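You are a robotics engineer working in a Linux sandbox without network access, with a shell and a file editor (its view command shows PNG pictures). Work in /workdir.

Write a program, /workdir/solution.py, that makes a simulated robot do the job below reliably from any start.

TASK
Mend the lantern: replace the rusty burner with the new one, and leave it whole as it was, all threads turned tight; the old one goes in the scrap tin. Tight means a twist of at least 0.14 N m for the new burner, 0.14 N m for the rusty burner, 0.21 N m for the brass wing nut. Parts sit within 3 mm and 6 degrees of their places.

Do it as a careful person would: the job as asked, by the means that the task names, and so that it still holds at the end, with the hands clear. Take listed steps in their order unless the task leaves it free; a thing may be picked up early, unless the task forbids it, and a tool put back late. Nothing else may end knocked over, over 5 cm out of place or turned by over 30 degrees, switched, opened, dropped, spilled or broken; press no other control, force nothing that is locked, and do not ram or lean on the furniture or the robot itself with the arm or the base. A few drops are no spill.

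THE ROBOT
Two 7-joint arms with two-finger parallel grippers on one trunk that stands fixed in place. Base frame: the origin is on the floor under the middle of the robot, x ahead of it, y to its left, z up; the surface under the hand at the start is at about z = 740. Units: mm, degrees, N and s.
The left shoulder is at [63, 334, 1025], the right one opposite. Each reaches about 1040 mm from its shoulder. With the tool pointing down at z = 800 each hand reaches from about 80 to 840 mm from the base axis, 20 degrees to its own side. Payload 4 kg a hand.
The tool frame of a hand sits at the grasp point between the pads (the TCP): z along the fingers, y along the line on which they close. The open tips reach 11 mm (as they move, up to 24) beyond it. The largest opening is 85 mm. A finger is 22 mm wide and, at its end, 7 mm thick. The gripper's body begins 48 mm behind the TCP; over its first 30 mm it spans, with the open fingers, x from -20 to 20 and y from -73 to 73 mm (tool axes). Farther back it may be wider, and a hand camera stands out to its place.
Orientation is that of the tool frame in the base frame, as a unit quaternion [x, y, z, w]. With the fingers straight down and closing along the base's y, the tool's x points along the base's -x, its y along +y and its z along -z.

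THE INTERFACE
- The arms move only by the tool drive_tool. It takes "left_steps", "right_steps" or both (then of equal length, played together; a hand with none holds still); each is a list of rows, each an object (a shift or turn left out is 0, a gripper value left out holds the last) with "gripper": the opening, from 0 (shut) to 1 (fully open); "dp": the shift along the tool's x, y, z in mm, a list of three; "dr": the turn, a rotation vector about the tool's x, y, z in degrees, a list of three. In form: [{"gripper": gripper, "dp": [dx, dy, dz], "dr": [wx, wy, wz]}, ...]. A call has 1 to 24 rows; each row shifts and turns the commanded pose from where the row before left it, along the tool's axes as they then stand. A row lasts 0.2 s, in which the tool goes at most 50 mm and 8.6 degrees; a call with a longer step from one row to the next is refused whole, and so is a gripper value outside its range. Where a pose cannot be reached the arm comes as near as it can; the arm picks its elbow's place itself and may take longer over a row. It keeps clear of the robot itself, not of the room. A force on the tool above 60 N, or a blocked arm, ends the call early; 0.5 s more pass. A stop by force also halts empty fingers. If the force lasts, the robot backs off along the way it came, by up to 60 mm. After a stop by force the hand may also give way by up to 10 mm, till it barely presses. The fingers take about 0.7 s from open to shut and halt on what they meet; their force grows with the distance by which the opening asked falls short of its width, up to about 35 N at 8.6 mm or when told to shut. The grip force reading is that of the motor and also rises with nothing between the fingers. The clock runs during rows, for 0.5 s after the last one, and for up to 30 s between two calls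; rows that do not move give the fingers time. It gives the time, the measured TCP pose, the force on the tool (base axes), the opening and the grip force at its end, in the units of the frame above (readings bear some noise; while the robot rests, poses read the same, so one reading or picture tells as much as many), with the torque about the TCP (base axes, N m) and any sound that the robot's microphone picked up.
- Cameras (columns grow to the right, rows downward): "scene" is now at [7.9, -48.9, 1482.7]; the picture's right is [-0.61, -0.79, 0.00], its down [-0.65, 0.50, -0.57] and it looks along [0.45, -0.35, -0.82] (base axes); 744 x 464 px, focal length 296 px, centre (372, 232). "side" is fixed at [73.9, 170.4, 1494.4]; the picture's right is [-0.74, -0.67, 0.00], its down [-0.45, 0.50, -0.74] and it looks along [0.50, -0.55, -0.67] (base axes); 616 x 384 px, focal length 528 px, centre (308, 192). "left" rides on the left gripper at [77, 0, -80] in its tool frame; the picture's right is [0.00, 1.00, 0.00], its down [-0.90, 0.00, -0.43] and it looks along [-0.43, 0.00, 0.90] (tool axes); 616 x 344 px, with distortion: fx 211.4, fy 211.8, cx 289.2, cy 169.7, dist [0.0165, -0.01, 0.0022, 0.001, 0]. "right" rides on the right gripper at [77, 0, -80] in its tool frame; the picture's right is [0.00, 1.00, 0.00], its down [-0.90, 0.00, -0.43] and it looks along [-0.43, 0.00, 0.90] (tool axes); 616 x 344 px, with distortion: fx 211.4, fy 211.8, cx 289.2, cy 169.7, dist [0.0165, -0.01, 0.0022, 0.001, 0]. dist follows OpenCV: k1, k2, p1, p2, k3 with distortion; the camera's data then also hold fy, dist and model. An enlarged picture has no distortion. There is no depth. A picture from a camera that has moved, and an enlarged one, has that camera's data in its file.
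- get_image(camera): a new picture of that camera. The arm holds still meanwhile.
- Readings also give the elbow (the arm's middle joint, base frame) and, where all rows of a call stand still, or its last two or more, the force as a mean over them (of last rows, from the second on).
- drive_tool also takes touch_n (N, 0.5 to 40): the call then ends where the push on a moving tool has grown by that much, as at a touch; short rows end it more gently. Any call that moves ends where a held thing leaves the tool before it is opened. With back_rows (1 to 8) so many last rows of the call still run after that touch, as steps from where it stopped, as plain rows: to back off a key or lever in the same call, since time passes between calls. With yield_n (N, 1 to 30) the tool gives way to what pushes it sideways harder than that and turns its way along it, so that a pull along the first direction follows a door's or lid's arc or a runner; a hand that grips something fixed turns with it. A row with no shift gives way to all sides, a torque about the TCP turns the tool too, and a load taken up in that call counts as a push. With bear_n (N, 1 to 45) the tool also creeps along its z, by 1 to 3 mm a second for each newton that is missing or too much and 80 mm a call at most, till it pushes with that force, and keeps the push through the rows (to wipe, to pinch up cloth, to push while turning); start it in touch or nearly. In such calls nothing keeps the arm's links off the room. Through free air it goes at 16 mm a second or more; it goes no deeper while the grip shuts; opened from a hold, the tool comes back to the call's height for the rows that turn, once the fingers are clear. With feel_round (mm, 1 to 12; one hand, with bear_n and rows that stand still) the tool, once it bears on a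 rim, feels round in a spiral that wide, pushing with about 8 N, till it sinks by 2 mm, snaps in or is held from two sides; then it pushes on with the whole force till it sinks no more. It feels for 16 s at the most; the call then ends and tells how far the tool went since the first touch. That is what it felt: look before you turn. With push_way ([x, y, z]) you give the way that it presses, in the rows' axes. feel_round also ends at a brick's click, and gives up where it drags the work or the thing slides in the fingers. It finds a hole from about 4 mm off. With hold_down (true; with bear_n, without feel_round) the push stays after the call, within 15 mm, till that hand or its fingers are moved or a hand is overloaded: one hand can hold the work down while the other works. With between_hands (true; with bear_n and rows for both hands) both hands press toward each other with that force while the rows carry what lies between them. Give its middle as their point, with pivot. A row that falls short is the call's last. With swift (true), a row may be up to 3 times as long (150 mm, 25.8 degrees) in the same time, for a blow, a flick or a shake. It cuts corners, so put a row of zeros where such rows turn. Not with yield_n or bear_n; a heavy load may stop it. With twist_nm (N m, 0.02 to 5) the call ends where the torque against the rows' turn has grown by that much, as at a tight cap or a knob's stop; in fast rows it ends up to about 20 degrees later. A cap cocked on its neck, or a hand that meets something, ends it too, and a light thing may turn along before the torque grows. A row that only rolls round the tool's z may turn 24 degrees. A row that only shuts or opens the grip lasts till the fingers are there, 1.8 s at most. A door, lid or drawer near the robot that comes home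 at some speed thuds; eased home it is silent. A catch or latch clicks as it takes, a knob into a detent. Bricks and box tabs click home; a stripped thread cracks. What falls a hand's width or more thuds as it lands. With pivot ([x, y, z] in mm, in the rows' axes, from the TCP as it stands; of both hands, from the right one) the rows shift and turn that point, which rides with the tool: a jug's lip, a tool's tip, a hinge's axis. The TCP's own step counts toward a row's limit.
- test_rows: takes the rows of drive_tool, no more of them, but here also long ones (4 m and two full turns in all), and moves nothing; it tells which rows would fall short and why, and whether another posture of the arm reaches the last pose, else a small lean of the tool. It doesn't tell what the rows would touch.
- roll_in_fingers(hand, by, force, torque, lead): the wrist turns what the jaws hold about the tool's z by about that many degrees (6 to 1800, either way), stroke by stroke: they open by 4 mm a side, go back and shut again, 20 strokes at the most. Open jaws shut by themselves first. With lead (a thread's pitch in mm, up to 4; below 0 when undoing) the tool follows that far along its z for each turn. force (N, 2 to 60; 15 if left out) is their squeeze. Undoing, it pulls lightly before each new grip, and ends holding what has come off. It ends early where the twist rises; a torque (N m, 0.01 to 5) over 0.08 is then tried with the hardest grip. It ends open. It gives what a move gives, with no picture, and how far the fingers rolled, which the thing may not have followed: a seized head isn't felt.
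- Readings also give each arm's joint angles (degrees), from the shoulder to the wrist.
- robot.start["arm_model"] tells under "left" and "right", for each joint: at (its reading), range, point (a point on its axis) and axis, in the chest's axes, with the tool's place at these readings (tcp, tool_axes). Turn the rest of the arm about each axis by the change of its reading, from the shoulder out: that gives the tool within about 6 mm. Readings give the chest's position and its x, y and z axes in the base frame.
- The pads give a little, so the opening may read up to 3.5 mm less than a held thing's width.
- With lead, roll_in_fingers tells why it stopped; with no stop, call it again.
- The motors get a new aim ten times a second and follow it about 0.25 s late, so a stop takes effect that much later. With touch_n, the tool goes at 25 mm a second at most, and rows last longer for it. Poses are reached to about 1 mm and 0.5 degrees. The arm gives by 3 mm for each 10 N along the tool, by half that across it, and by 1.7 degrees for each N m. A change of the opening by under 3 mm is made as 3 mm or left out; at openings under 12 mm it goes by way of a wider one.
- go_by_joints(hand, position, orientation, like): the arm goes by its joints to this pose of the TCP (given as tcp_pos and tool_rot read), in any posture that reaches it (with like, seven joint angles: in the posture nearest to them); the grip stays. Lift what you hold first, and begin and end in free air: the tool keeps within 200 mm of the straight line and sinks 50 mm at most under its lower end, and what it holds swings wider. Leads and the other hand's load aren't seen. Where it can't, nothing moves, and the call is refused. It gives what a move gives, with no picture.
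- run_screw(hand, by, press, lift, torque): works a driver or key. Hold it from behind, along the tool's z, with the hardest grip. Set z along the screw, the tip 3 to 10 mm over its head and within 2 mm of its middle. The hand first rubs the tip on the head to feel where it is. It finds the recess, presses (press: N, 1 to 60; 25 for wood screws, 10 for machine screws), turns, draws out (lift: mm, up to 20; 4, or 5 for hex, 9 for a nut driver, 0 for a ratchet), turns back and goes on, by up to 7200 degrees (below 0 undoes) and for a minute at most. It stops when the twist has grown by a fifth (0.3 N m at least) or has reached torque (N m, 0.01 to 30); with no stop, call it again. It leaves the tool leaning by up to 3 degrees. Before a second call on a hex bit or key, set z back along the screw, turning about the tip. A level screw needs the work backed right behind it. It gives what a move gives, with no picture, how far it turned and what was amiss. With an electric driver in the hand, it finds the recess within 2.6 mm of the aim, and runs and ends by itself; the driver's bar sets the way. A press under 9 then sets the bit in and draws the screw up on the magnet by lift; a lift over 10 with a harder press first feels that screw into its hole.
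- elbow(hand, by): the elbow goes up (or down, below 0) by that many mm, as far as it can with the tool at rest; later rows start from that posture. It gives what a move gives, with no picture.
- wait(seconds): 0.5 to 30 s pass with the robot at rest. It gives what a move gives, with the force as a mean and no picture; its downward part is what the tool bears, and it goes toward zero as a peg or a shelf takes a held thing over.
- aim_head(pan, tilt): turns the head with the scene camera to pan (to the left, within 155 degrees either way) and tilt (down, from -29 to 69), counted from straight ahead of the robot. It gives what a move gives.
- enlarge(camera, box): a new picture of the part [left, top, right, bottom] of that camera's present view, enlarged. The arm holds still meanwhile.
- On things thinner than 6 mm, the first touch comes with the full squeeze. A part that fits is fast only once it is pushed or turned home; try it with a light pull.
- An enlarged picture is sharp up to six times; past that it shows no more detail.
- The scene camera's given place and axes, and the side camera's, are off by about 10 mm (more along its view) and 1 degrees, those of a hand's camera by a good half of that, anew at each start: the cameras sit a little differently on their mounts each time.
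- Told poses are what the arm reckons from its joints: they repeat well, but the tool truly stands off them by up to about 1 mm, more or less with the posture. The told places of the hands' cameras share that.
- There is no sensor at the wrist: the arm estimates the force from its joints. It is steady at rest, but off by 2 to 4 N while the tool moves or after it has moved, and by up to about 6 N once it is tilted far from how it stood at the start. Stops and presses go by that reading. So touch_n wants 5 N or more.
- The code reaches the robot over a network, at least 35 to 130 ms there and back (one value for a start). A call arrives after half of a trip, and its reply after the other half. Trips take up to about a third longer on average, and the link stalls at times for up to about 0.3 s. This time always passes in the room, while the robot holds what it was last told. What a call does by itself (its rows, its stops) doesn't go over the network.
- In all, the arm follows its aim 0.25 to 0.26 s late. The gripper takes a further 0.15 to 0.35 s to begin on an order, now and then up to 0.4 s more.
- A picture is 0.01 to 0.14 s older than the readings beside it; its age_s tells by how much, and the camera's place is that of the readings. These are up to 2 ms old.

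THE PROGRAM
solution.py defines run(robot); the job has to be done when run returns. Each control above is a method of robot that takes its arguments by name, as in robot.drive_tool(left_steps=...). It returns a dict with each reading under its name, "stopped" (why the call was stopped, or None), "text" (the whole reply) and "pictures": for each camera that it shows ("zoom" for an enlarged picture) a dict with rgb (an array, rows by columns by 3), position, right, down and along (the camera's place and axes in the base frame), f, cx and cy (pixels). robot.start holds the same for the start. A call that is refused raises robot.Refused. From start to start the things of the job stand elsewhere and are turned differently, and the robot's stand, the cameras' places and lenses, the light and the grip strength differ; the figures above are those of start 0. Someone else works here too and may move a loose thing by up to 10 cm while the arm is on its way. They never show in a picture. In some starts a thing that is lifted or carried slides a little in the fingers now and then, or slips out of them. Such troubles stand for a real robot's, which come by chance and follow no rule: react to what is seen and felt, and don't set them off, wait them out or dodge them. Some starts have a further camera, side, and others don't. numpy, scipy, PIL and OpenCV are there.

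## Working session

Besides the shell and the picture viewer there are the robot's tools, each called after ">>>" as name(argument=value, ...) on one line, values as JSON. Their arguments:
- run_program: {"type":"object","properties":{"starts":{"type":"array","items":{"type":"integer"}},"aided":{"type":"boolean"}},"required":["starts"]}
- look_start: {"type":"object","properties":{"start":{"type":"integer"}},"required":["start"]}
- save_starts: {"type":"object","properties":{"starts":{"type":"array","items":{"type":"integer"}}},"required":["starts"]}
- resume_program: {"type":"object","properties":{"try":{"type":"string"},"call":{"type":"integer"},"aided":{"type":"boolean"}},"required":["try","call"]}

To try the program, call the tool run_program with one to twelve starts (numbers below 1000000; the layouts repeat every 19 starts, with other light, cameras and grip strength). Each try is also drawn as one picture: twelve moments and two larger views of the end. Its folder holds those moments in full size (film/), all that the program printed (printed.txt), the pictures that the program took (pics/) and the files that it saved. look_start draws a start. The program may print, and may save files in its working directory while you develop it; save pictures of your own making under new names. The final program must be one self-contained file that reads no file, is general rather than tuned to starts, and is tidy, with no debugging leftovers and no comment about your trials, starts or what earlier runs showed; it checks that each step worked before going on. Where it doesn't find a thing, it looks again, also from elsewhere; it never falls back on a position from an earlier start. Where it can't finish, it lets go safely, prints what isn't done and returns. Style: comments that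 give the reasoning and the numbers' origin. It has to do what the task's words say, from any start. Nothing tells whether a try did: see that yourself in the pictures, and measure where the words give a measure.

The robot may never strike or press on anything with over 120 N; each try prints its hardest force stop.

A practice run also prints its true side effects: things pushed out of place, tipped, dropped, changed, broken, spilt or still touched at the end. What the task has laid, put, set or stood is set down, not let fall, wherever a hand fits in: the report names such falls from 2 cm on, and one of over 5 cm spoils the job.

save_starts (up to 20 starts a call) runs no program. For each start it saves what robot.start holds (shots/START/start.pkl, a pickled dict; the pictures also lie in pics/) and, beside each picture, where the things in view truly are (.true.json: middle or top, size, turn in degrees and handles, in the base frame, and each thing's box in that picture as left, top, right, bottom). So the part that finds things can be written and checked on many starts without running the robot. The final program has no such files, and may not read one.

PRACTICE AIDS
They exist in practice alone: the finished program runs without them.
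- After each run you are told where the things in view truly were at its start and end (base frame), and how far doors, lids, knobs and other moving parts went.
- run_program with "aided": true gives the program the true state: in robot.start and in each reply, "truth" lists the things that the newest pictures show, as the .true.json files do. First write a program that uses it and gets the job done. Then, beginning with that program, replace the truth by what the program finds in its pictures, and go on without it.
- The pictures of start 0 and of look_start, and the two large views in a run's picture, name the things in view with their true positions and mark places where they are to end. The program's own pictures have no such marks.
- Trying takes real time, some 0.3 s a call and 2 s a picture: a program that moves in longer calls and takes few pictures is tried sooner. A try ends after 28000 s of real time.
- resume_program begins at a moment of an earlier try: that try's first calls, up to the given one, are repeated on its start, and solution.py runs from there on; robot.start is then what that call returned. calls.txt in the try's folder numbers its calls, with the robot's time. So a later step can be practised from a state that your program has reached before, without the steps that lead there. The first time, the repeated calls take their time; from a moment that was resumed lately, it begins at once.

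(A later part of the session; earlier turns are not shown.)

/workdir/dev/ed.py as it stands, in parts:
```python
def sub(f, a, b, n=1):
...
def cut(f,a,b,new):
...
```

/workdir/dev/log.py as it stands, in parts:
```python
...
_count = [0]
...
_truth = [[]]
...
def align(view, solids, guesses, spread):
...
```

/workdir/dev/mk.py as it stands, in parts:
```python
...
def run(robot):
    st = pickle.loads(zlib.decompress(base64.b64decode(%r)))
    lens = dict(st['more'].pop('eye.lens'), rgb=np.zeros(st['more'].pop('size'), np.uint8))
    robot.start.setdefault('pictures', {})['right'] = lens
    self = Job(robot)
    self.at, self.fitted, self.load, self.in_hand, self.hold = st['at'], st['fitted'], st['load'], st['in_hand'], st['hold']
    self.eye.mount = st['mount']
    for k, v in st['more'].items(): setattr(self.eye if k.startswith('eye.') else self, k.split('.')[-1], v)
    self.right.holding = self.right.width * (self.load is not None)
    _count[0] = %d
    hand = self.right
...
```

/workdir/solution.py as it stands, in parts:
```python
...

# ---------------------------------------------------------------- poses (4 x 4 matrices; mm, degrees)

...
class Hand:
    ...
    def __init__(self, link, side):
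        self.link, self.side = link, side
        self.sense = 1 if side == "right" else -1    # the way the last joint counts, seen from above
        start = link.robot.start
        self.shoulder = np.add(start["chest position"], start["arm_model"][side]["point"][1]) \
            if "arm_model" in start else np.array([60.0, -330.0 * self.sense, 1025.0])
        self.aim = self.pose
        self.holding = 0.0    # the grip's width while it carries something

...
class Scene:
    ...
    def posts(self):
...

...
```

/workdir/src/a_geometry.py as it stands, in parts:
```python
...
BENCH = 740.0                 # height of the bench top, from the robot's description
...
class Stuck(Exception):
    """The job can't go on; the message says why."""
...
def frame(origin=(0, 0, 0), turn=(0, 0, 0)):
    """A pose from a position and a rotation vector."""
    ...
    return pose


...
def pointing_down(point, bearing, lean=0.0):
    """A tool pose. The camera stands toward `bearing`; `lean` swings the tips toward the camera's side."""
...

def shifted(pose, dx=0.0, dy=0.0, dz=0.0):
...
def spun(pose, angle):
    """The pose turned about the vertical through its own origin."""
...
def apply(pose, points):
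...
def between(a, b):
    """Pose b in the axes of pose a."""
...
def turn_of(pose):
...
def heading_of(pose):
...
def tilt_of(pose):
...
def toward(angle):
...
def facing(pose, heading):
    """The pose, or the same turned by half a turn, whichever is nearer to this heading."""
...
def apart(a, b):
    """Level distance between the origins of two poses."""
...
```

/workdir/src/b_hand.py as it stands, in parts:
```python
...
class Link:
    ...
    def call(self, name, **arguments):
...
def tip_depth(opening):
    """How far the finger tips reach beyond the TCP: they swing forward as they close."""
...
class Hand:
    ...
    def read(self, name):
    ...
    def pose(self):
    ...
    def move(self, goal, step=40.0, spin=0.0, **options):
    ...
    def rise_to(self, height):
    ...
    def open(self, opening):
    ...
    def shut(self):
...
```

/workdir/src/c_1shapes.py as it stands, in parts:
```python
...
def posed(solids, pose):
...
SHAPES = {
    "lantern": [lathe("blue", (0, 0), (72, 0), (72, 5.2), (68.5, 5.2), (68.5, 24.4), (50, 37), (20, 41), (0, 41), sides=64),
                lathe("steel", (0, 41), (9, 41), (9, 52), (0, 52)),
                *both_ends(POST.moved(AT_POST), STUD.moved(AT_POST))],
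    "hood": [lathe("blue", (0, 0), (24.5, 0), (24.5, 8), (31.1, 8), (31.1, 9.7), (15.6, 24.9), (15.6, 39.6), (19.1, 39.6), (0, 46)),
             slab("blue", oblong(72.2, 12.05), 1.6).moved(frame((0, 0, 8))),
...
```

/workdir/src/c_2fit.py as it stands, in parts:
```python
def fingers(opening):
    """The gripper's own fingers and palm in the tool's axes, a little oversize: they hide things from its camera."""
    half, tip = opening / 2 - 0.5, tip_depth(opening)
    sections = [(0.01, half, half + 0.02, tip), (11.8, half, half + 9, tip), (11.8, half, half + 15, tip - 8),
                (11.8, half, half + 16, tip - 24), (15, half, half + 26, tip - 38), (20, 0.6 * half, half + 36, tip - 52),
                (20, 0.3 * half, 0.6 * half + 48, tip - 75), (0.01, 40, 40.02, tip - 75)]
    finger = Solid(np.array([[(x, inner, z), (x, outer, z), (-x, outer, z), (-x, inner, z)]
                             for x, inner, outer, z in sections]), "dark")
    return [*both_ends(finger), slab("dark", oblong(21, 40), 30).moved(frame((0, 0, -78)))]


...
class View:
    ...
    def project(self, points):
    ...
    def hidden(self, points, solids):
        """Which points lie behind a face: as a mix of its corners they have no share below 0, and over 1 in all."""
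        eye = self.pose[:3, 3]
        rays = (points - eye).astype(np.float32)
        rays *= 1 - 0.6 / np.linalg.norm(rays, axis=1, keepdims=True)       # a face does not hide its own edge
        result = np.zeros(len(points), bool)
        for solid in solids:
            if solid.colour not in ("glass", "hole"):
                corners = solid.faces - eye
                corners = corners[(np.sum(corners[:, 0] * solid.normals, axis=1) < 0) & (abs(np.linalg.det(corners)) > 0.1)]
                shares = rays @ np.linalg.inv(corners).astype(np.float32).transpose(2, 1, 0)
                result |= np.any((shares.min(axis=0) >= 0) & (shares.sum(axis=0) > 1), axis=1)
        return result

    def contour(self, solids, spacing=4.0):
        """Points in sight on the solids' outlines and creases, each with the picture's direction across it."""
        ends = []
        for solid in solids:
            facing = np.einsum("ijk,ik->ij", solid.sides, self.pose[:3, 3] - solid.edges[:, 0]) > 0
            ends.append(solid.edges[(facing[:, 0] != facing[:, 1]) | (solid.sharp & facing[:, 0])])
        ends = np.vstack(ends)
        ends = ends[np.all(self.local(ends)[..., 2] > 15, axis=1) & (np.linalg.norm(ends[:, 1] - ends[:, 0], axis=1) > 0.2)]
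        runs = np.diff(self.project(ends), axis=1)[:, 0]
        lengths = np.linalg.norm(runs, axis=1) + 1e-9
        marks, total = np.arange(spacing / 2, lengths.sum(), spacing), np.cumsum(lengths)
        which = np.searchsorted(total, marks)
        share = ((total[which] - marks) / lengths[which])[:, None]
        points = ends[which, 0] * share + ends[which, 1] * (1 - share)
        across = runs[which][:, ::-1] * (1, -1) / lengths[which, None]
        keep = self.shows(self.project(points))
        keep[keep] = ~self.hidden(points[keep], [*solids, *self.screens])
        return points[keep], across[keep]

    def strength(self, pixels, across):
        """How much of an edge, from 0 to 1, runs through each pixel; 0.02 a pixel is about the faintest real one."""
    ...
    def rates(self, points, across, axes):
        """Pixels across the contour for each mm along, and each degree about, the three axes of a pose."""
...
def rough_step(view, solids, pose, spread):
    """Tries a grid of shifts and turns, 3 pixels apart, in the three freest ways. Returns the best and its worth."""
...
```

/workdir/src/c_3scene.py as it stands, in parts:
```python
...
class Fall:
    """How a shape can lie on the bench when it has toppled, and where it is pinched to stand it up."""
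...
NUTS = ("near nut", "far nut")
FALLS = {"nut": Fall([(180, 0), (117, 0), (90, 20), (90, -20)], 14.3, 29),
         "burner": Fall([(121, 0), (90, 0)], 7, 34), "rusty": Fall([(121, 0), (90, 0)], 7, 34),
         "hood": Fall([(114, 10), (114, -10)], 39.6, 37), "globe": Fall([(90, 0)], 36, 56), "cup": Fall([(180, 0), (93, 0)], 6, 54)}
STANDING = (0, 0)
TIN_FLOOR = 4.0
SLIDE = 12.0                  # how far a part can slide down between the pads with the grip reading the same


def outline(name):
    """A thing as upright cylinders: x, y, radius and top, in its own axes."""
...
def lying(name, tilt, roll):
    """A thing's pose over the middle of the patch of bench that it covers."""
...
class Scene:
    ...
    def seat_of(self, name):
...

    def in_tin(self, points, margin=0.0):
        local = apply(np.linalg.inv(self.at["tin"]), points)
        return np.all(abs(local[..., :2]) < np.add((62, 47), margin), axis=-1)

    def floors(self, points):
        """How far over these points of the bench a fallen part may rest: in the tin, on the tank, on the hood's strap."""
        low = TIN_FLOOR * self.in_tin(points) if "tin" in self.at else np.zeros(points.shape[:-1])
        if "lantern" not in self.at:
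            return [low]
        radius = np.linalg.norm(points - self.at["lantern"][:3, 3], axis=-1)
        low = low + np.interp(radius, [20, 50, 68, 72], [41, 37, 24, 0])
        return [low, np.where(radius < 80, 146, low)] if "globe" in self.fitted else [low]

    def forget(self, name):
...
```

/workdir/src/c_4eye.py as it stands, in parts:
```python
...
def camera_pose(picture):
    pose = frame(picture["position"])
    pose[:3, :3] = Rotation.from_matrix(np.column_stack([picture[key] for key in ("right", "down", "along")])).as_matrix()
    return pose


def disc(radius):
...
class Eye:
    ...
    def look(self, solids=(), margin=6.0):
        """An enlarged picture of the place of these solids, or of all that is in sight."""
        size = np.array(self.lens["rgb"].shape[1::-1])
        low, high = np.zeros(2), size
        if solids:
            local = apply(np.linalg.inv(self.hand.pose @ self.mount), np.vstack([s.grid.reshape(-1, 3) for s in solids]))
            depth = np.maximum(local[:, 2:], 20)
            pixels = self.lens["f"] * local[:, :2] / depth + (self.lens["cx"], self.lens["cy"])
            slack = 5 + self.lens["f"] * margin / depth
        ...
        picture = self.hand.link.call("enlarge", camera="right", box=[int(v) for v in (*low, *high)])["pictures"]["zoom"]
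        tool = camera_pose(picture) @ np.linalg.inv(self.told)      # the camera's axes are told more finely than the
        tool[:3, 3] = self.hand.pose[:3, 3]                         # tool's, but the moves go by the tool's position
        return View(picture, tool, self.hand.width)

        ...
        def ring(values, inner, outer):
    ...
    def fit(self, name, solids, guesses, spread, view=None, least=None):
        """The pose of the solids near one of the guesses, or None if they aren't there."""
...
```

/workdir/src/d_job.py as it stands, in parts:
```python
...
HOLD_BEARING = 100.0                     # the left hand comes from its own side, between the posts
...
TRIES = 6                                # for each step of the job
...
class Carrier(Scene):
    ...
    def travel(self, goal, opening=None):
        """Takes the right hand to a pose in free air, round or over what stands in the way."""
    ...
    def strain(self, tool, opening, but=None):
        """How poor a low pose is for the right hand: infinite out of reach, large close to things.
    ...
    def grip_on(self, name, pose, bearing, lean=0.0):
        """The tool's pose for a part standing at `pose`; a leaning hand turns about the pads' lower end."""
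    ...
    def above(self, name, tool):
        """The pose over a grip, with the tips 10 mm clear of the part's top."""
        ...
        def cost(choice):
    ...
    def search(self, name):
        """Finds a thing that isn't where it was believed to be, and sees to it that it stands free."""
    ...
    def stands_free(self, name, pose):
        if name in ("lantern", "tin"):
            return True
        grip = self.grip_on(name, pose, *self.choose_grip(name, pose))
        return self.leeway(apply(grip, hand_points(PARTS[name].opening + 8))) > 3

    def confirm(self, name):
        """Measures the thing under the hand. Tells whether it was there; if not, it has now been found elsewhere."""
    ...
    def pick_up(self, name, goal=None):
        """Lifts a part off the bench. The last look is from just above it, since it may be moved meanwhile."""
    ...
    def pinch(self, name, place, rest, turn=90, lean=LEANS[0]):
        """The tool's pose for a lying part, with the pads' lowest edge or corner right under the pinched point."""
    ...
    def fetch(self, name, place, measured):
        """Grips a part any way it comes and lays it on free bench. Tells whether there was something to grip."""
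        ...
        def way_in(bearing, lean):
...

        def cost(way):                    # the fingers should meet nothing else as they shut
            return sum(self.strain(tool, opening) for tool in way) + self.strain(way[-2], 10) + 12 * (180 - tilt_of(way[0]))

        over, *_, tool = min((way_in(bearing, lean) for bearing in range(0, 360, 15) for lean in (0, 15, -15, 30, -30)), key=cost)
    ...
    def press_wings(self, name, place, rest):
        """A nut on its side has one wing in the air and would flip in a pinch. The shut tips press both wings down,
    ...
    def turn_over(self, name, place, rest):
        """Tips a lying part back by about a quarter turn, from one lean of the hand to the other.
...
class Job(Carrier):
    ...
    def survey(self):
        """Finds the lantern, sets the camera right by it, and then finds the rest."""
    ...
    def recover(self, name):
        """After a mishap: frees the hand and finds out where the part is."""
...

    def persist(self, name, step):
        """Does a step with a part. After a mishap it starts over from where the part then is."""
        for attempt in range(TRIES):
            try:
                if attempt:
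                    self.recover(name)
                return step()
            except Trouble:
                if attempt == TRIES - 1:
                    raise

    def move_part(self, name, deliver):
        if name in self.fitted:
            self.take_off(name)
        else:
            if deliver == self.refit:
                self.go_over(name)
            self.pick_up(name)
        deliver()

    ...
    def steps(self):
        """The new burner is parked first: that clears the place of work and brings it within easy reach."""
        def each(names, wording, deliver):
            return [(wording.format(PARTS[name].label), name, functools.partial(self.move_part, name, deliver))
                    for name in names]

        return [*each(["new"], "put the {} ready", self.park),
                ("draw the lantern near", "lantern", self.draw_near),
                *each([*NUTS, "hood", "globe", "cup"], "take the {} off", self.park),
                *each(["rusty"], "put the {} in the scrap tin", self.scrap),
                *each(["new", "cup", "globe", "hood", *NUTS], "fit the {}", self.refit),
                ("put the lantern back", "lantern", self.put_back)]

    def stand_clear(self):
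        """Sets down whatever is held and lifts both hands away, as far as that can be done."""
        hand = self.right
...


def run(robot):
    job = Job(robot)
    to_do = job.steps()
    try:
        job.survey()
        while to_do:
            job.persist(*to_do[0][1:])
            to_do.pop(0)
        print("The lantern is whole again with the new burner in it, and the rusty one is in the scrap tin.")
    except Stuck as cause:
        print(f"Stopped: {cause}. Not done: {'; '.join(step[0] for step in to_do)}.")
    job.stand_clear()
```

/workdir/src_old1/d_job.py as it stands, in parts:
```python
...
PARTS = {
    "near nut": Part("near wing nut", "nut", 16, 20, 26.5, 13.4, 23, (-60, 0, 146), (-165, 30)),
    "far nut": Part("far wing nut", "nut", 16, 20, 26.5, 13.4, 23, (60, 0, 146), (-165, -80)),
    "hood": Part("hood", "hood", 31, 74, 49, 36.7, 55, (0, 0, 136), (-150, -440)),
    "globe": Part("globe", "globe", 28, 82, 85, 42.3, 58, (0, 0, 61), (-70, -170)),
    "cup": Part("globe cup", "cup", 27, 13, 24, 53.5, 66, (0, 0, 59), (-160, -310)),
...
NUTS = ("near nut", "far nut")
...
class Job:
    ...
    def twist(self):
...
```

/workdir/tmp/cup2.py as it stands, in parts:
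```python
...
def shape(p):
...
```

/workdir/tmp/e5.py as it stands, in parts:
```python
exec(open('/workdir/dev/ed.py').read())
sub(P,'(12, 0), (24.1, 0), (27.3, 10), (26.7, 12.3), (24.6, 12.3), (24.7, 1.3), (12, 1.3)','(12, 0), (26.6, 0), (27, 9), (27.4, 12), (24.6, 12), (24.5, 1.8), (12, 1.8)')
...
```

```bash
cd /workdir && cat dev/ed.py && cat > tmp/e1.py <<'EOF'
exec(open('/workdir/dev/ed.py').read())
sub(S, '''    def in_tin(self, points, margin=0.0):
        local =''', '''    def in_tin(self, points, margin=0.0):
        if "tin" not in self.at:
            return np.zeros(points.shape[:-1], bool)
        local =''')
sub(S, '''TIN_FLOOR * self.in_tin(points) if "tin" in self.at else np.zeros(points.shape[:-1])''', '''TIN_FLOOR * self.in_tin(points)''')
sub(J, '''                return True
            return self.fetch(name, place, measured=bool(rest))''', '''                return True
            if name == "rusty" and self.in_tin(place[:3, 3]):
                self.at[name] = place
                raise Stuck("the rusty burner has fallen into the tin where no grip fits round it")
            return self.fetch(name, place, measured=bool(rest))''')
sub(J, '''        def cost(way):                    # the fingers should meet nothing else as they shut
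            return sum(self.strain(tool, opening) for tool in way) + self.strain(way[-2], 10) + 12 * (180 - tilt_of(way[0]))
''', '''        def cost(way):                    # the fingers should meet nothing else as they shut, least of all the tin's wall
            inside = self.in_tin(apply(way[-1], [(0, y * opening / 2, tip_depth(opening)) for y in (-1, 1)]))
            return sum(self.strain(tool, opening) for tool in way) + self.strain(way[-2], 10) \\
                + 12 * (180 - tilt_of(way[0])) + 5000 * (inside[0] != inside[1])
''')
cut(J, '''    def persist(self, name, step):''', '''    def move_part(self''', '''    def persist(self, name, step):
        """Does a step with a part, and tells whether it is done. After a mishap it starts over from where the part is."""
        for attempt in range(TRIES):
            try:
                if attempt:
                    self.recover(name)
                step()
                return True
            except Stuck as cause:
                if isinstance(cause, Trouble) and attempt < TRIES - 1:
                    continue
                if name != "rusty" or name in self.fitted or self.load:
                    raise
                print(f"Going on, though {cause}.")       # it is out of the lantern, which can still be mended
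                return name in self.at and self.in_tin(self.at[name][:3, 3])

''')
s=open(J).read()
s=s[:s.index('def run(robot):')]+'''def run(robot):
    job = Job(robot)
    to_do = job.steps()
    try:
        job.survey()
        for wording, (name, step) in list(to_do.items()):
            if job.persist(name, step):
                del to_do[wording]
    except Stuck as cause:
        print(f"Stopped: {cause}.")
    finally:
        job.stand_clear()
        print(f"Not done: {'; '.join(to_do)}." if to_do else
              "The lantern is whole again with the new burner in it, and the rusty one is in the scrap tin.")
'''
open(J,'w').write(s)
cut(J, '''        def each(names, wording, deliver):''', '''    def stand_clear(self''', '''        def each(names, wording, deliver):
            return {wording.format(PARTS[name].label): (name, functools.partial(self.move_part, name, deliver))
                    for name in names}

        return {**each(["new"], "put the {} ready", self.park),
                "draw the lantern near": ("lantern", self.draw_near),
                **each([*NUTS, "hood", "globe", "cup"], "take the {} off", self.park),
                **each(["rusty"], "put the {} in the scrap tin", self.scrap),
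                **each(["new", "cup", "globe", "hood", *NUTS], "fit the {}", self.refit),
                "put the lantern back": ("lantern", self.put_back)}

''')
EOF
python tmp/e1.py && tail -75 src/d_job.py && cat > tmp/c4.py <<'EOF'
import os
rng = np.random.default_rng(int.from_bytes(os.urandom(4), 'little'))
def where(tn):
    self.eye.look()
    c = [t for t in _truth[0] if tn in t['name'] and 'centre' in t]
    return (c[0]['centre'], c[0]['yaw'], c[0]['tilt']) if c else None
for i, (x, y, lean) in enumerate([(0, 72, 0), (80, 0, 0), (0, 0, 50), (-25, 10, 50), (20, -15, -45), (38, 22, 0)]):
    if not self.load:
        self.pick_up('rusty')
    hand.rise_to(BENCH + 130)
    p = apply(self.at['tin'], (x, y, 100))
    start = pointing_down(p, rng.uniform(-30, 0) + 60 * (lean > 0), lean)
    self.travel(shifted(start, dz=30))
    hand.move(shifted(start, dz=-20 * (not lean)))
    self.load = None
    hand.open(60)
    hand.rise_to(BENCH + 170)
    t = where('rusty')
    c0 = _count[0]
    self.forget('rusty')
    def step():
        if 'rusty' not in self.at: self.search('rusty')
        self.move_part('rusty', self.scrap)
    ok = self.persist('rusty', step)
    print(i, ok, t, '->', where('rusty'), where('tin'), 'calls', c0, _count[0])
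EOF
python dev/mk.py real runs/056_start85 270 tmp/c4.py
```

```text
def sub(f, a, b, n=1):
    s=open(f).read()
    assert s.count(a)>=1, (f,a)
    assert n==0 or s.count(a)==n, (f,a,s.count(a))
    open(f,'w').write(s.replace(a,b))
def cut(f,a,b,new):
    s=open(f).read()
    i=s.index(a); j=s.index(b,i) if b else len(s)
    open(f,'w').write(s[:i]+new+s[j:])
G,H,P,F,S,E,J=['/workdir/src/'+x for x in ('a_geometry.py','b_hand.py','c_1shapes.py','c_2fit.py','c_3scene.py','c_4eye.py','d_job.py')]
            self.search(name)

    def persist(self, name, step):
        """Does a step with a part, and tells whether it is done. After a mishap it starts over from where the part is."""
        for attempt in range(TRIES):
            try:
                if attempt:
                    self.recover(name)
                step()
                return True
            except Stuck as cause:
                if isinstance(cause, Trouble) and attempt < TRIES - 1:
                    continue
                if name != "rusty" or name in self.fitted or self.load:
                    raise
                print(f"Going on, though {cause}.")       # it is out of the lantern, which can still be mended
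                return name in self.at and self.in_tin(self.at[name][:3, 3])

    def move_part(self, name, deliver):
        if name in self.fitted:
            self.take_off(name)
        else:
            if deliver == self.refit:
                self.go_over(name)
            self.pick_up(name)
        deliver()

    def draw_near(self):
        self.carry_lantern(upright(self.work, WORK_HEADING))

    def put_back(self):
        self.release_hold()
        if self.home is not None:
            self.carry_lantern(self.home)

    def steps(self):
        """The new burner is parked first: that clears the place of work and brings it within easy reach."""
        def each(names, wording, deliver):
            return {wording.format(PARTS[name].label): (name, functools.partial(self.move_part, name, deliver))
                    for name in names}

        return {**each(["new"], "put the {} ready", self.park),
                "draw the lantern near": ("lantern", self.draw_near),
                **each([*NUTS, "hood", "globe", "cup"], "take the {} off", self.park),
                **each(["rusty"], "put the {} in the scrap tin", self.scrap),
                **each(["new", "cup", "globe", "hood", *NUTS], "fit the {}", self.refit),
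                "put the lantern back": ("lantern", self.put_back)}

    def stand_clear(self):
        """Sets down whatever is held and lifts both hands away, as far as that can be done."""
        hand = self.right
        with contextlib.suppress(Stuck):
            if hand.holding:
                self.put_down()
        with contextlib.suppress(Stuck):
            self.lay_down()
        with contextlib.suppress(Stuck):
            hand.rise_to(BENCH + 270)
            self.release_hold()


def run(robot):
    job = Job(robot)
    to_do = job.steps()
    try:
        job.survey()
        for wording, (name, step) in list(to_do.items()):
            if job.persist(name, step):
                del to_do[wording]
    except Stuck as cause:
        print(f"Stopped: {cause}.")
    finally:
        job.stand_clear()
        print(f"Not done: {'; '.join(to_do)}." if to_do else
              "The lantern is whole again with the new burner in it, and the rusty one is in the scrap tin.")
```

>>> resume_program(try="056_start85", call=270, aided=true)

```text
start 85: the program ran to its end; ended at 800 s after 191 calls; force stops 0; side effects: none; picture: runs/058_start85/film.png
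truly, at the start (base frame, mm): lantern tank middle [641.0, -156.0, 820.0], turned -130.0 degrees; globe cup middle [641.0, -156.0, 805.0], turned -130.0 degrees; glass globe middle [641.0, -156.0, 842.0], turned -130.0 degrees; lantern hood middle [641.0, -156.0, 913.0], turned -130.0 degrees; new burner middle [500.0, 49.0, 759.0], turned -82.0 degrees; brass wing nut middle [680.0, -111.0, 896.0], turned -130.0 degrees; brass wing nut middle [602.0, -202.0, 896.0], turned -130.0 degrees; rusty burner middle [641.0, -156.0, 802.0], turned -130.0 degrees; scrap tin top [575.0, -400.0, 744.0], turned -90.0 degrees; fork bracket middle [510.0, 342.0, 802.0], turned -90.0 degrees; fork bracket middle [585.0, 342.0, 802.0], turned -90.0 degrees; scrap tin middle [575.0, -400.0, 757.0], turned -90.0 degrees
truly, at the end (base frame, mm): lantern tank middle [542.0, -144.0, 820.0], turned 165.0 degrees; globe cup middle [371.0, -261.0, 746.0], turned -178.0 degrees; glass globe middle [379.0, -370.0, 781.0], turned -163.0 degrees; lantern hood middle [410.0, -500.0, 777.0], turned 165.0 degrees; new burner middle [460.0, -290.0, 759.0], turned -82.0 degrees; brass wing nut middle [370.0, -160.0, 750.0], turned 165.0 degrees; brass wing nut middle [370.0, -60.0, 750.0], turned 120.0 degrees; rusty burner middle [544.0, -399.0, 757.0], turned -121.0 degrees; scrap tin top [575.0, -400.0, 744.0], turned -90.0 degrees; scrap tin middle [575.0, -400.0, 757.0], turned -90.0 degrees; lantern leaflet middle [787.0, -512.0, 873.0], turned -95.0 degrees; fork bracket middle [510.0, 342.0, 802.0], turned -90.0 degrees; fork bracket middle [585.0, 342.0, 802.0], turned -90.0 degrees
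0 True ([644.0, -394.0, 759.0], -18.0, 0) -> ([575.0, -400.0, 763.0], -18.0, 0) ([575.0, -400.0, 757.0], -90.0, 0) calls 276 330
1 True ([576.0, -542.0, 753.0], 44.0, 121) -> ([575.0, -399.0, 763.0], -138.0, 0) ([575.0, -400.0, 757.0], -90.0, 0) calls 343 421
! 451 the rusty burner has fallen into the tin where no grip fits round it
Going on, though the rusty burner has fallen into the tin where no grip fits round it.
2 True ([544.0, -399.0, 757.0], -121.0, 121) -> ([544.0, -399.0, 757.0], -121.0, 121) ([575.0, -400.0, 757.0], -90.0, 0) calls 441 453
! 461 the rusty burner has fallen into the tin where no grip fits round it
EXC Stuck('the rusty burner has fallen into the tin where no grip fits round it') at call 461
```

```bash
cd /workdir && cp -r src src_old7 && cat > src/0_head.py <<'EOF'
"""Mends the lantern: a new burner for the rusty one, which goes in the scrap tin.

The lantern is a stack: tank, burner (screwed in), globe cup, globe, and a hood whose strap two wing nuts clamp to the
tank's posts. The right hand draws the lantern to where both arms reach it, takes the stack apart onto the bench, swaps
the burners, builds it up again and puts it back. The left hand presses on the tank meanwhile, or the threads would
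turn it.

Things are found with the right hand's camera alone: roughly by colour, then to a few tenths of a millimetre by fitting
their outlines to the picture's edges. Each step is checked by a look, by the grip's width, by the height of a touch or
by the twist. After a mishap the part is looked for, stood up if it has toppled, and the step is begun again.

Units are mm, degrees, N and N m; poses are 4 x 4 matrices in the base frame unless said otherwise.
"""
EOF
cat > tmp/e2.py <<'EOF'
exec(open('/workdir/dev/ed.py').read())
sub(H, '''        self.shoulder = np.add(start["chest position"], start["arm_model"][side]["point"][1]) \\
            if "arm_model" in start else np.array([60.0, -330.0 * self.sense, 1025.0])
''', '''        self.shoulder = np.add(start["chest position"], start["arm_model"][side]["point"][1])
''')
sub(G, "poses (4 x 4 matrices; mm, degrees)", "poses")
sub('/workdir/dev/mk.py', '''    self = Job(robot)
''', '''    robot.start.setdefault('arm_model', {s: {'point': [0, [60.0, y, 0.0]]} for s, y in (('left', 330.0), ('right', -330.0))})
    self = Job(robot)
''')
EOF
python tmp/e2.py; python dev/mk.py final; awk 'length>120{print FILENAME": "FNR": "length}' src/*.py | wc -l; awk 'length>120{print FILENAME": "FNR": "length": "$0}' src/*.py
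python - <<'EOF'
import ast,re,collections
s=open('/workdir/solution.py').read()
t=ast.parse(s)
names=[n.name for n in ast.walk(t) if isinstance(n,(ast.FunctionDef,ast.ClassDef))]
names+=[x.id for n in t.body if isinstance(n,ast.Assign) for tt in n.targets for x in ast.walk(tt) if isinstance(x,ast.Name)]
names+=[a.asname or a.name for n in t.body if isinstance(n,(ast.Import,ast.ImportFrom)) for a in n.names]
use=collections.Counter([n.id for n in ast.walk(t) if isinstance(n,ast.Name) and isinstance(n.ctx,ast.Load)]+[n.attr for n in ast.walk(t) if isinstance(n,ast.Attribute) and isinstance(n.ctx,ast.Load)])
print([n for n in names if not use[n]])
print({n.attr for n in ast.walk(t) if isinstance(n,ast.Attribute) and isinstance(n.ctx,ast.Store)}-set(use))
for f in ast.walk(t):
    if isinstance(f,ast.FunctionDef):
        st={n.id for n in ast.walk(f) if isinstance(n,ast.Name) and isinstance(n.ctx,ast.Store)}|{a.arg for a in f.args.args}
        ld={n.id for n in ast.walk(f) if isinstance(n,ast.Name) and isinstance(n.ctx,ast.Load)}
        if st-ld-{'_','self'}: print(f.name, st-ld-{'_','self'})
EOF
```

```text
43
src/b_hand.py: 75: 123:         """The last joint ends at 175 degrees, and the elbow's drift takes up to 25 of them; the one before ends at 117."""
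src/c_1shapes.py: 67: 124:     "lantern": [lathe("blue", (0, 0), (72, 0), (72, 5.2), (68.5, 5.2), (68.5, 24.4), (50, 37), (20, 41), (0, 41), sides=64),
src/c_1shapes.py: 70: 132:     "hood": [lathe("blue", (0, 0), (24.5, 0), (24.5, 8), (31.1, 8), (31.1, 9.7), (15.6, 24.9), (15.6, 39.6), (19.1, 39.6), (0, 46)),
src/c_2fit.py: 7: 122:                 (11.8, half, half + 16, tip - 24), (15, half, half + 26, tip - 38), (20, 0.6 * half, half + 36, tip - 52),
src/c_2fit.py: 56: 124:         """The pixels at least `margin` pixels clear of the screens, each taken as convex, but for those of some colours."""
src/c_2fit.py: 74: 124:                 corners = corners[(np.sum(corners[:, 0] * solid.normals, axis=1) < 0) & (abs(np.linalg.det(corners)) > 0.1)]
src/c_2fit.py: 86: 124:         ends = ends[np.all(self.local(ends)[..., 2] > 15, axis=1) & (np.linalg.norm(ends[:, 1] - ends[:, 0], axis=1) > 0.2)]
src/c_2fit.py: 136: 123:         step = np.linalg.solve((rates.T * weights) @ rates + np.diag(prior), (rates.T * weights) @ misses - prior * so_far)
src/c_2fit.py: 154: 122:     worth = view.strength(view.project(apply(pose, moved)), across[None]).mean(axis=1) - 0.003 * np.sum(grid ** 2, axis=1)
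src/c_2fit.py: 164: 123:     (total, _), guess = max(((rough_step(view, solids, guess, spread), guess) for guess in guesses), key=lambda r: r[0][1])
src/c_3scene.py: 46: 121:     rests: list               # tilt about its x, and roll about its own axis: the sides of its hull that it is steady on
src/c_3scene.py: 67: 132:          "hood": Fall([(114, 10), (114, -10)], 39.6, 37), "globe": Fall([(90, 0)], 36, 56), "cup": Fall([(180, 0), (93, 0)], 6, 54)}
src/c_3scene.py: 145: 122:         """How far over these points of the bench a fallen part may rest: in the tin, on the tank, on the hood's strap."""
src/c_3scene.py: 158: 122:         """What counts as the thing in a picture. The hood and the nuts hide the lantern's posts and stand in for them."""
src/c_4eye.py: 17: 122:     pose[:3, :3] = Rotation.from_matrix(np.column_stack([picture[key] for key in ("right", "down", "along")])).as_matrix()
src/c_4eye.py: 44: 121:     """The pose at headings up to `span` either way; the lantern, the hood, the nuts and the tin repeat by half turns."""
src/c_4eye.py: 45: 123:     return [spun(pose, turn) for turn in ([0] if PARTS[name].round else range(-span, span + 1, 6 if name in NUTS else 15))]
src/c_4eye.py: 64: 121:             local = apply(np.linalg.inv(self.hand.pose @ self.mount), np.vstack([s.grid.reshape(-1, 3) for s in solids]))
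src/c_4eye.py: 68: 124:             low, high = np.clip((pixels - slack).min(axis=0), 0, size - 20), np.clip((pixels + slack).max(axis=0), 20, size)
src/c_4eye.py: 69: 121:         picture = self.hand.link.call("enlarge", camera="right", box=[int(v) for v in (*low, *high)])["pictures"]["zoom"]
src/c_4eye.py: 84: 122:         """Bare bench is what shows as wood in any picture. A cell that no picture shows is like the nearest shown one."""
src/c_4eye.py: 93: 121:         self.bare = cv2.morphologyEx(np.uint8(bare), cv2.MORPH_CLOSE, disc(9))      # shuts the joints between the planks
src/c_4eye.py: 125: 128:         return worth * (2 * ring(self.bare, radius + 15, radius + 45) > ring(np.ones_like(self.bare), radius + 15, radius + 45))
src/c_4eye.py: 157: 129:             lantern = lantern @ frame(np.mean([fit[:3, 3] for fit in fits], axis=0), np.mean([turn_of(f) for f in fits], axis=0))
src/c_4eye.py: 182: 121:         view = view or self.look(posed(solids, guesses[len(guesses) // 2]), 4 + 2.5 * spread[0] + 3 * (len(guesses) > 1))
src/c_4eye.py: 197: 123:         """The place and the rest of a thing that stands or lies near one of these places, in a list that is else empty."""
src/c_4eye.py: 200: 122:         view = self.look([solid for place in places for solid in posed(shape, place)], 20 + part.height / 3 * bool(rests))
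src/c_4eye.py: 222: 121:         """Where a held part has to go, measured from where the hand now is: the arm's error differs with its posture."""
src/c_4eye.py: 255: 122:         low, high = (align(view, SHAPES["cup"], [shifted(cup, dz=z)], (0.7, 0.7, z / 7, 0, 0, 0))[1] for z in (0, height))
src/d_job.py: 312: 121:         return pointing_down(point, heading_of(place) + turn, lean) @ frame((11 * (lean > 0), 0, -tip_depth(fall.width)))
src/d_job.py: 325: 123:             if rest not in (None, STANDING) and (self.press_wings(name, place, rest) or self.turn_over(name, place, rest)):
src/d_job.py: 347: 122:         def cost(way):                    # the fingers should meet nothing else as they shut, least of all the tin's wall
src/d_job.py: 352: 130:         over, *_, tool = min((way_in(bearing, lean) for bearing in range(0, 360, 15) for lean in (0, 15, -15, 30, -30)), key=cost)
src/d_job.py: 355: 121:         hand.move(hand.aim @ frame((0, 0, tip_depth(opening) - tip_depth(part.width) - 1)), 4)   # the tips swing forward
src/d_job.py: 365: 121:             self.travel(min((pointing_down((*spot, BENCH + part.height + 45), bearing) for bearing in range(0, 360, 30)),
src/d_job.py: 405: 126:         place = self.eye.fit(name, posed(SHAPES[part.shape], lying(name, *rest)), [place], (1.5, 1.5, 0, 0, 0, 2), least=0.25)
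src/d_job.py: 410: 123:         if not 2 < hand.shut() < (FALLS[part.shape].width + 2 if turn % 180 == 90 else opening):    # or it has caught more
src/d_job.py: 416: 122:         held, next_pinch = lying(name, *rest) @ np.linalg.inv(self.in_hand), between(place, self.pinch(name, place, rest))
src/d_job.py: 498: 133:         tip = np.append(self.at["lantern"][:2, 3] + radius * toward(HOLD_BEARING), BENCH + np.interp(radius, [20, 50], [41.5, 37.5]))
src/d_job.py: 646: 121:         self.travel(self.above(name, self.grip_on(name, self.seat_of(name), self.posts - 32 * part.round)), part.opening)
src/d_job.py: 704: 122:         """Lowers the load onto its seat, or onto its thread's mouth. The height at the touch tells whether it went in."""
src/d_job.py: 769: 121:         over_seat = self.load not in (None, "lantern") and not hand.holding and apart(hand.pose, self.seat_of(name)) < 70
src/d_job.py: 789: 122:         """Does a step with a part, and tells whether it is done. After a mishap it starts over from where the part is."""
[]
set()
```

```bash
cd /workdir && cat > tmp/e3.py <<'EOF'
exec(open('/workdir/dev/ed.py').read())
sub(H, '''"""The last joint ends at 175 degrees, and the elbow's drift takes up to 25 of them; the one before ends at 117."""''',
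 '''"""The last joint ends at 175 degrees, of which the elbow's drift takes up to 25; the one before at 117."""''')
sub(P, '''(68.5, 24.4), (50, 37), (20, 41), (0, 41), sides=64),''', '''(68.5, 24.4), (50, 37), (20, 41), (0, 41),
                      sides=64),''')
sub(P, '''(15.6, 24.9), (15.6, 39.6), (19.1, 39.6), (0, 46)),''', '''(15.6, 24.9), (15.6, 39.6),
                   (19.1, 39.6), (0, 46)),''')
cut(F, '''    sections = [(0.01, half''', '''    finger = Solid''', '''    sections = [(0.01, half, half + 0.02, tip), (11.8, half, half + 9, tip), (11.8, half, half + 15, tip - 8),
                (11.8, half, half + 16, tip - 24), (15, half, half + 26, tip - 38),
                (20, 0.6 * half, half + 36, tip - 52), (20, 0.3 * half, 0.6 * half + 48, tip - 75),
                (0.01, 40, 40.02, tip - 75)]
''')
sub(F, '''"""The pixels at least `margin` pixels clear of the screens, each taken as convex, but for those of some colours."""''',
 '''"""The pixels at least `margin` clear of the screens, each taken as convex; some colours may be left out."""''')
sub(F, '''                corners = solid.faces - eye
                corners = corners[(np.sum(corners[:, 0] * solid.normals, axis=1) < 0) & (abs(np.linalg.det(corners)) > 0.1)]
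                shares = rays @ np.linalg.inv(corners).astype(np.float32).transpose(2, 1, 0)''',
'''                faces = solid.faces - eye
                faces = faces[(np.sum(faces[:, 0] * solid.normals, axis=1) < 0) & (abs(np.linalg.det(faces)) > 0.1)]
                shares = rays @ np.linalg.inv(faces).astype(np.float32).transpose(2, 1, 0)''')
sub(F, '''            facing = np.einsum("ijk,ik->ij", solid.sides, self.pose[:3, 3] - solid.edges[:, 0]) > 0
            ends.append(solid.edges[(facing[:, 0] != facing[:, 1]) | (solid.sharp & facing[:, 0])])''',
'''            front = np.einsum("ijk,ik->ij", solid.sides, self.pose[:3, 3] - solid.edges[:, 0]) > 0
            ends.append(solid.edges[(front[:, 0] != front[:, 1]) | (solid.sharp & front[:, 0])])''')
sub(F, '''        ends = ends[np.all(self.local(ends)[..., 2] > 15, axis=1) & (np.linalg.norm(ends[:, 1] - ends[:, 0], axis=1) > 0.2)]
''', '''        ahead = np.all(self.local(ends)[..., 2] > 15, axis=1)
        ends = ends[ahead & (np.linalg.norm(ends[:, 1] - ends[:, 0], axis=1) > 0.2)]
''')
sub(F, '''        step = np.linalg.solve((rates.T * weights) @ rates + np.diag(prior), (rates.T * weights) @ misses - prior * so_far)
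''', '''        weighted = rates.T * weights
        step = np.linalg.solve(weighted @ rates + np.diag(prior), weighted @ misses - prior * so_far)
''')
sub(F, '''    worth = view.strength(view.project(apply(pose, moved)), across[None]).mean(axis=1) - 0.003 * np.sum(grid ** 2, axis=1)
''', '''    on_edges = view.strength(view.project(apply(pose, moved)), across[None]).mean(axis=1)
    worth = on_edges - 0.003 * np.sum(grid ** 2, axis=1)        # in doubt, the nearest to the guess
''')
sub(F, '''    (total, _), guess = max(((rough_step(view, solids, guess, spread), guess) for guess in guesses), key=lambda r: r[0][1])
''', '''    starts = [(*rough_step(view, solids, guess, spread), guess) for guess in guesses]
    total, _, guess = max(starts, key=lambda start: start[1])
''')
sub(S, "# tilt about its x, and roll about its own axis: the sides of its hull that it is steady on", "# tilt about its x and roll about its own axis: the sides of its hull it is steady on")
cut(S, '''FALLS = {''', '''STANDING =''', '''FALLS = {
    "nut": Fall([(180, 0), (117, 0), (90, 20), (90, -20)], 14.3, 29),
    "burner": Fall([(121, 0), (90, 0)], 7, 34),
    "rusty": Fall([(121, 0), (90, 0)], 7, 34),
    "hood": Fall([(114, 10), (114, -10)], 39.6, 37),
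    "globe": Fall([(90, 0)], 36, 56),
    "cup": Fall([(180, 0), (93, 0)], 6, 54),
}
''')
sub(S, '''"""How far over these points of the bench a fallen part may rest: in the tin, on the tank, on the hood's strap."""''',
 '''"""How far over these points of the bench a fallen part may rest: in the tin, on the tank, on the strap."""''')
sub(S, '''"""What counts as the thing in a picture. The hood and the nuts hide the lantern's posts and stand in for them."""''',
 '''"""What counts as the thing in a picture. Hood and nuts hide the lantern's posts and stand in for them."""''')
sub(E, '''    pose = frame(picture["position"])
    pose[:3, :3] = Rotation.from_matrix(np.column_stack([picture[key] for key in ("right", "down", "along")])).as_matrix()
    return pose
''', '''    axes = Rotation.from_matrix(np.column_stack([picture[key] for key in ("right", "down", "along")]))
    return frame(picture["position"], axes.as_rotvec(degrees=True))
''')
sub(E, '''    """The pose at headings up to `span` either way; the lantern, the hood, the nuts and the tin repeat by half turns."""
    return [spun(pose, turn) for turn in ([0] if PARTS[name].round else range(-span, span + 1, 6 if name in NUTS else 15))]
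''', '''    """The pose at headings up to `span` either way; lantern, hood, nuts and tin repeat by half turns."""
    turns = [0] if PARTS[name].round else range(-span, span + 1, 6 if name in NUTS else 15)
    return [spun(pose, turn) for turn in turns]
''')
cut(E, '''            local = apply(np.linalg.inv(self.hand.pose @ self.mount)''', '''        tool = camera_pose(picture) @''', '''            points = np.vstack([solid.grid.reshape(-1, 3) for solid in solids])
            local = apply(np.linalg.inv(self.hand.pose @ self.mount), points)
            depth = np.maximum(local[:, 2:], 20)
            pixels = self.lens["f"] * local[:, :2] / depth + (self.lens["cx"], self.lens["cy"])
            slack = 5 + self.lens["f"] * margin / depth
            low = np.clip((pixels - slack).min(axis=0), 0, size - 20)
            high = np.clip((pixels + slack).max(axis=0), 20, size)
        box = [int(edge) for edge in (*low, *high)]
        picture = self.hand.link.call("enlarge", camera="right", box=box)["pictures"]["zoom"]
''')
sub(E, '''"""Bare bench is what shows as wood in any picture. A cell that no picture shows is like the nearest shown one."""''',
 '''"""Bare bench is what shows as wood in any picture. A cell that none shows is like the nearest shown one."""''')
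sub(E, "disc(9))      # shuts the joints between the planks", "disc(9))      # shuts the joints between planks")
sub(E, '''        return worth * (2 * ring(self.bare, radius + 15, radius + 45) > ring(np.ones_like(self.bare), radius + 15, radius + 45))
''', '''        bare, whole = (ring(cells, radius + 15, radius + 45) for cells in (self.bare, np.ones_like(self.bare)))
        return worth * (2 * bare > whole)
''')
sub(E, '''            lantern = lantern @ frame(np.mean([fit[:3, 3] for fit in fits], axis=0), np.mean([turn_of(f) for f in fits], axis=0))
''', '''            lantern = lantern @ frame(*np.mean([(fit[:3, 3], turn_of(fit)) for fit in fits], axis=0))
''')
sub(E, '''        view = view or self.look(posed(solids, guesses[len(guesses) // 2]), 4 + 2.5 * spread[0] + 3 * (len(guesses) > 1))
''', '''        margin = 4 + 2.5 * spread[0] + 3 * (len(guesses) > 1)
        view = view or self.look(posed(solids, guesses[len(guesses) // 2]), margin)
''')
sub(E, '''"""The place and the rest of a thing that stands or lies near one of these places, in a list that is else empty."""''',
 '''"""The place and the rest of a thing that stands or lies near one of these places, in a list, if it does."""''')
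sub(E, '''        view = self.look([solid for place in places for solid in posed(shape, place)], 20 + part.height / 3 * bool(rests))
''', '''        margin = 20 + part.height / 3 * bool(rests)
        view = self.look([solid for place in places for solid in posed(shape, place)], margin)
''')
sub(E, '''"""Where a held part has to go, measured from where the hand now is: the arm's error differs with its posture."""''',
 '''"""Where a held part has to go, measured from where the hand is: the arm's error differs with its posture."""''')
sub(E, '''        low, high = (align(view, SHAPES["cup"], [shifted(cup, dz=z)], (0.7, 0.7, z / 7, 0, 0, 0))[1] for z in (0, height))
''', '''        low, high = (align(view, SHAPES["cup"], [shifted(cup, dz=z)], (0.7, 0.7, z / 7, 0, 0, 0))[1]
                     for z in (0, height))
''')
sub(J, '''        return pointing_down(point, heading_of(place) + turn, lean) @ frame((11 * (lean > 0), 0, -tip_depth(fall.width)))
''', '''        corner = frame((11 * (lean > 0), 0, -tip_depth(fall.width)))
        return pointing_down(point, heading_of(place) + turn, lean) @ corner
''')
sub(J, '''            if rest not in (None, STANDING) and (self.press_wings(name, place, rest) or self.turn_over(name, place, rest)):
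''', '''            toppled = rest not in (None, STANDING)
            if toppled and (self.press_wings(name, place, rest) or self.turn_over(name, place, rest)):
''')
sub(J, "# the fingers should meet nothing else as they shut, least of all the tin's wall", "# the fingers should shut on nothing else, least of all on the tin's wall")
sub(J, '''        over, *_, tool = min((way_in(bearing, lean) for bearing in range(0, 360, 15) for lean in (0, 15, -15, 30, -30)), key=cost)
''', '''        ways = [way_in(bearing, lean) for bearing in range(0, 360, 15) for lean in (0, 15, -15, 30, -30)]
        over, *_, tool = min(ways, key=cost)
''')
sub(J, '''        hand.move(hand.aim @ frame((0, 0, tip_depth(opening) - tip_depth(part.width) - 1)), 4)   # the tips swing forward
''', '''        swing = tip_depth(part.width) - tip_depth(opening)        # the tips go forward as they shut
        hand.move(hand.aim @ frame((0, 0, -swing - 1)), 4)
''')
sub(J, '''            self.travel(min((pointing_down((*spot, BENCH + part.height + 45), bearing) for bearing in range(0, 360, 30)),
                            key=lambda goal: self.strain(shifted(goal, dz=-part.height), opening)))
''', '''            goals = [pointing_down((*spot, BENCH + part.height + 45), bearing) for bearing in range(0, 360, 30)]
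            self.travel(min(goals, key=lambda goal: self.strain(shifted(goal, dz=-part.height), opening)))
''')
sub(J, '''        place = self.eye.fit(name, posed(SHAPES[part.shape], lying(name, *rest)), [place], (1.5, 1.5, 0, 0, 0, 2), least=0.25)
''', '''        solids = posed(SHAPES[part.shape], lying(name, *rest))
        place = self.eye.fit(name, solids, [place], (1.5, 1.5, 0, 0, 0, 2), least=0.25)
''')
sub(J, '''        if not 2 < hand.shut() < (FALLS[part.shape].width + 2 if turn % 180 == 90 else opening):    # or it has caught more
''', '''        widest = FALLS[part.shape].width + 2 if turn % 180 == 90 else opening     # or it has caught something more
        if not 2 < hand.shut() < widest:
''')
sub(J, '''        held, next_pinch = lying(name, *rest) @ np.linalg.inv(self.in_hand), between(place, self.pinch(name, place, rest))
''', '''        held = lying(name, *rest) @ np.linalg.inv(self.in_hand)
        next_pinch = between(place, self.pinch(name, place, rest))
''')
sub(J, '''        tip = np.append(self.at["lantern"][:2, 3] + radius * toward(HOLD_BEARING), BENCH + np.interp(radius, [20, 50], [41.5, 37.5]))
''', '''        top = BENCH + np.interp(radius, [20, 50], [41.5, 37.5])
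        tip = np.append(self.at["lantern"][:2, 3] + radius * toward(HOLD_BEARING), top)
''')
sub(J, '''        self.travel(self.above(name, self.grip_on(name, self.seat_of(name), self.posts - 32 * part.round)), part.opening)
''', '''        tool = self.grip_on(name, self.seat_of(name), self.posts - 32 * part.round)
        self.travel(self.above(name, tool), part.opening)
''')
sub(J, '''"""Lowers the load onto its seat, or onto its thread's mouth. The height at the touch tells whether it went in."""''',
 '''"""Lowers the load onto its seat or its thread's mouth. The height at the touch tells whether it went in."""''')
sub(J, '''        over_seat = self.load not in (None, "lantern") and not hand.holding and apart(hand.pose, self.seat_of(name)) < 70
''', '''        dropped = self.load not in (None, "lantern") and not hand.holding
        over_seat = dropped and apart(hand.pose, self.seat_of(name)) < 70
''')
sub(J, '''"""Does a step with a part, and tells whether it is done. After a mishap it starts over from where the part is."""''',
 '''"""Does a step with a part; after a mishap it starts over from where the part is. Tells whether it is done."""''')
EOF
python tmp/e3.py; awk 'length>120{print FILENAME": "FNR": "length": "$0}' src/*.py; python dev/mk.py real
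```

```text
(no output)
```

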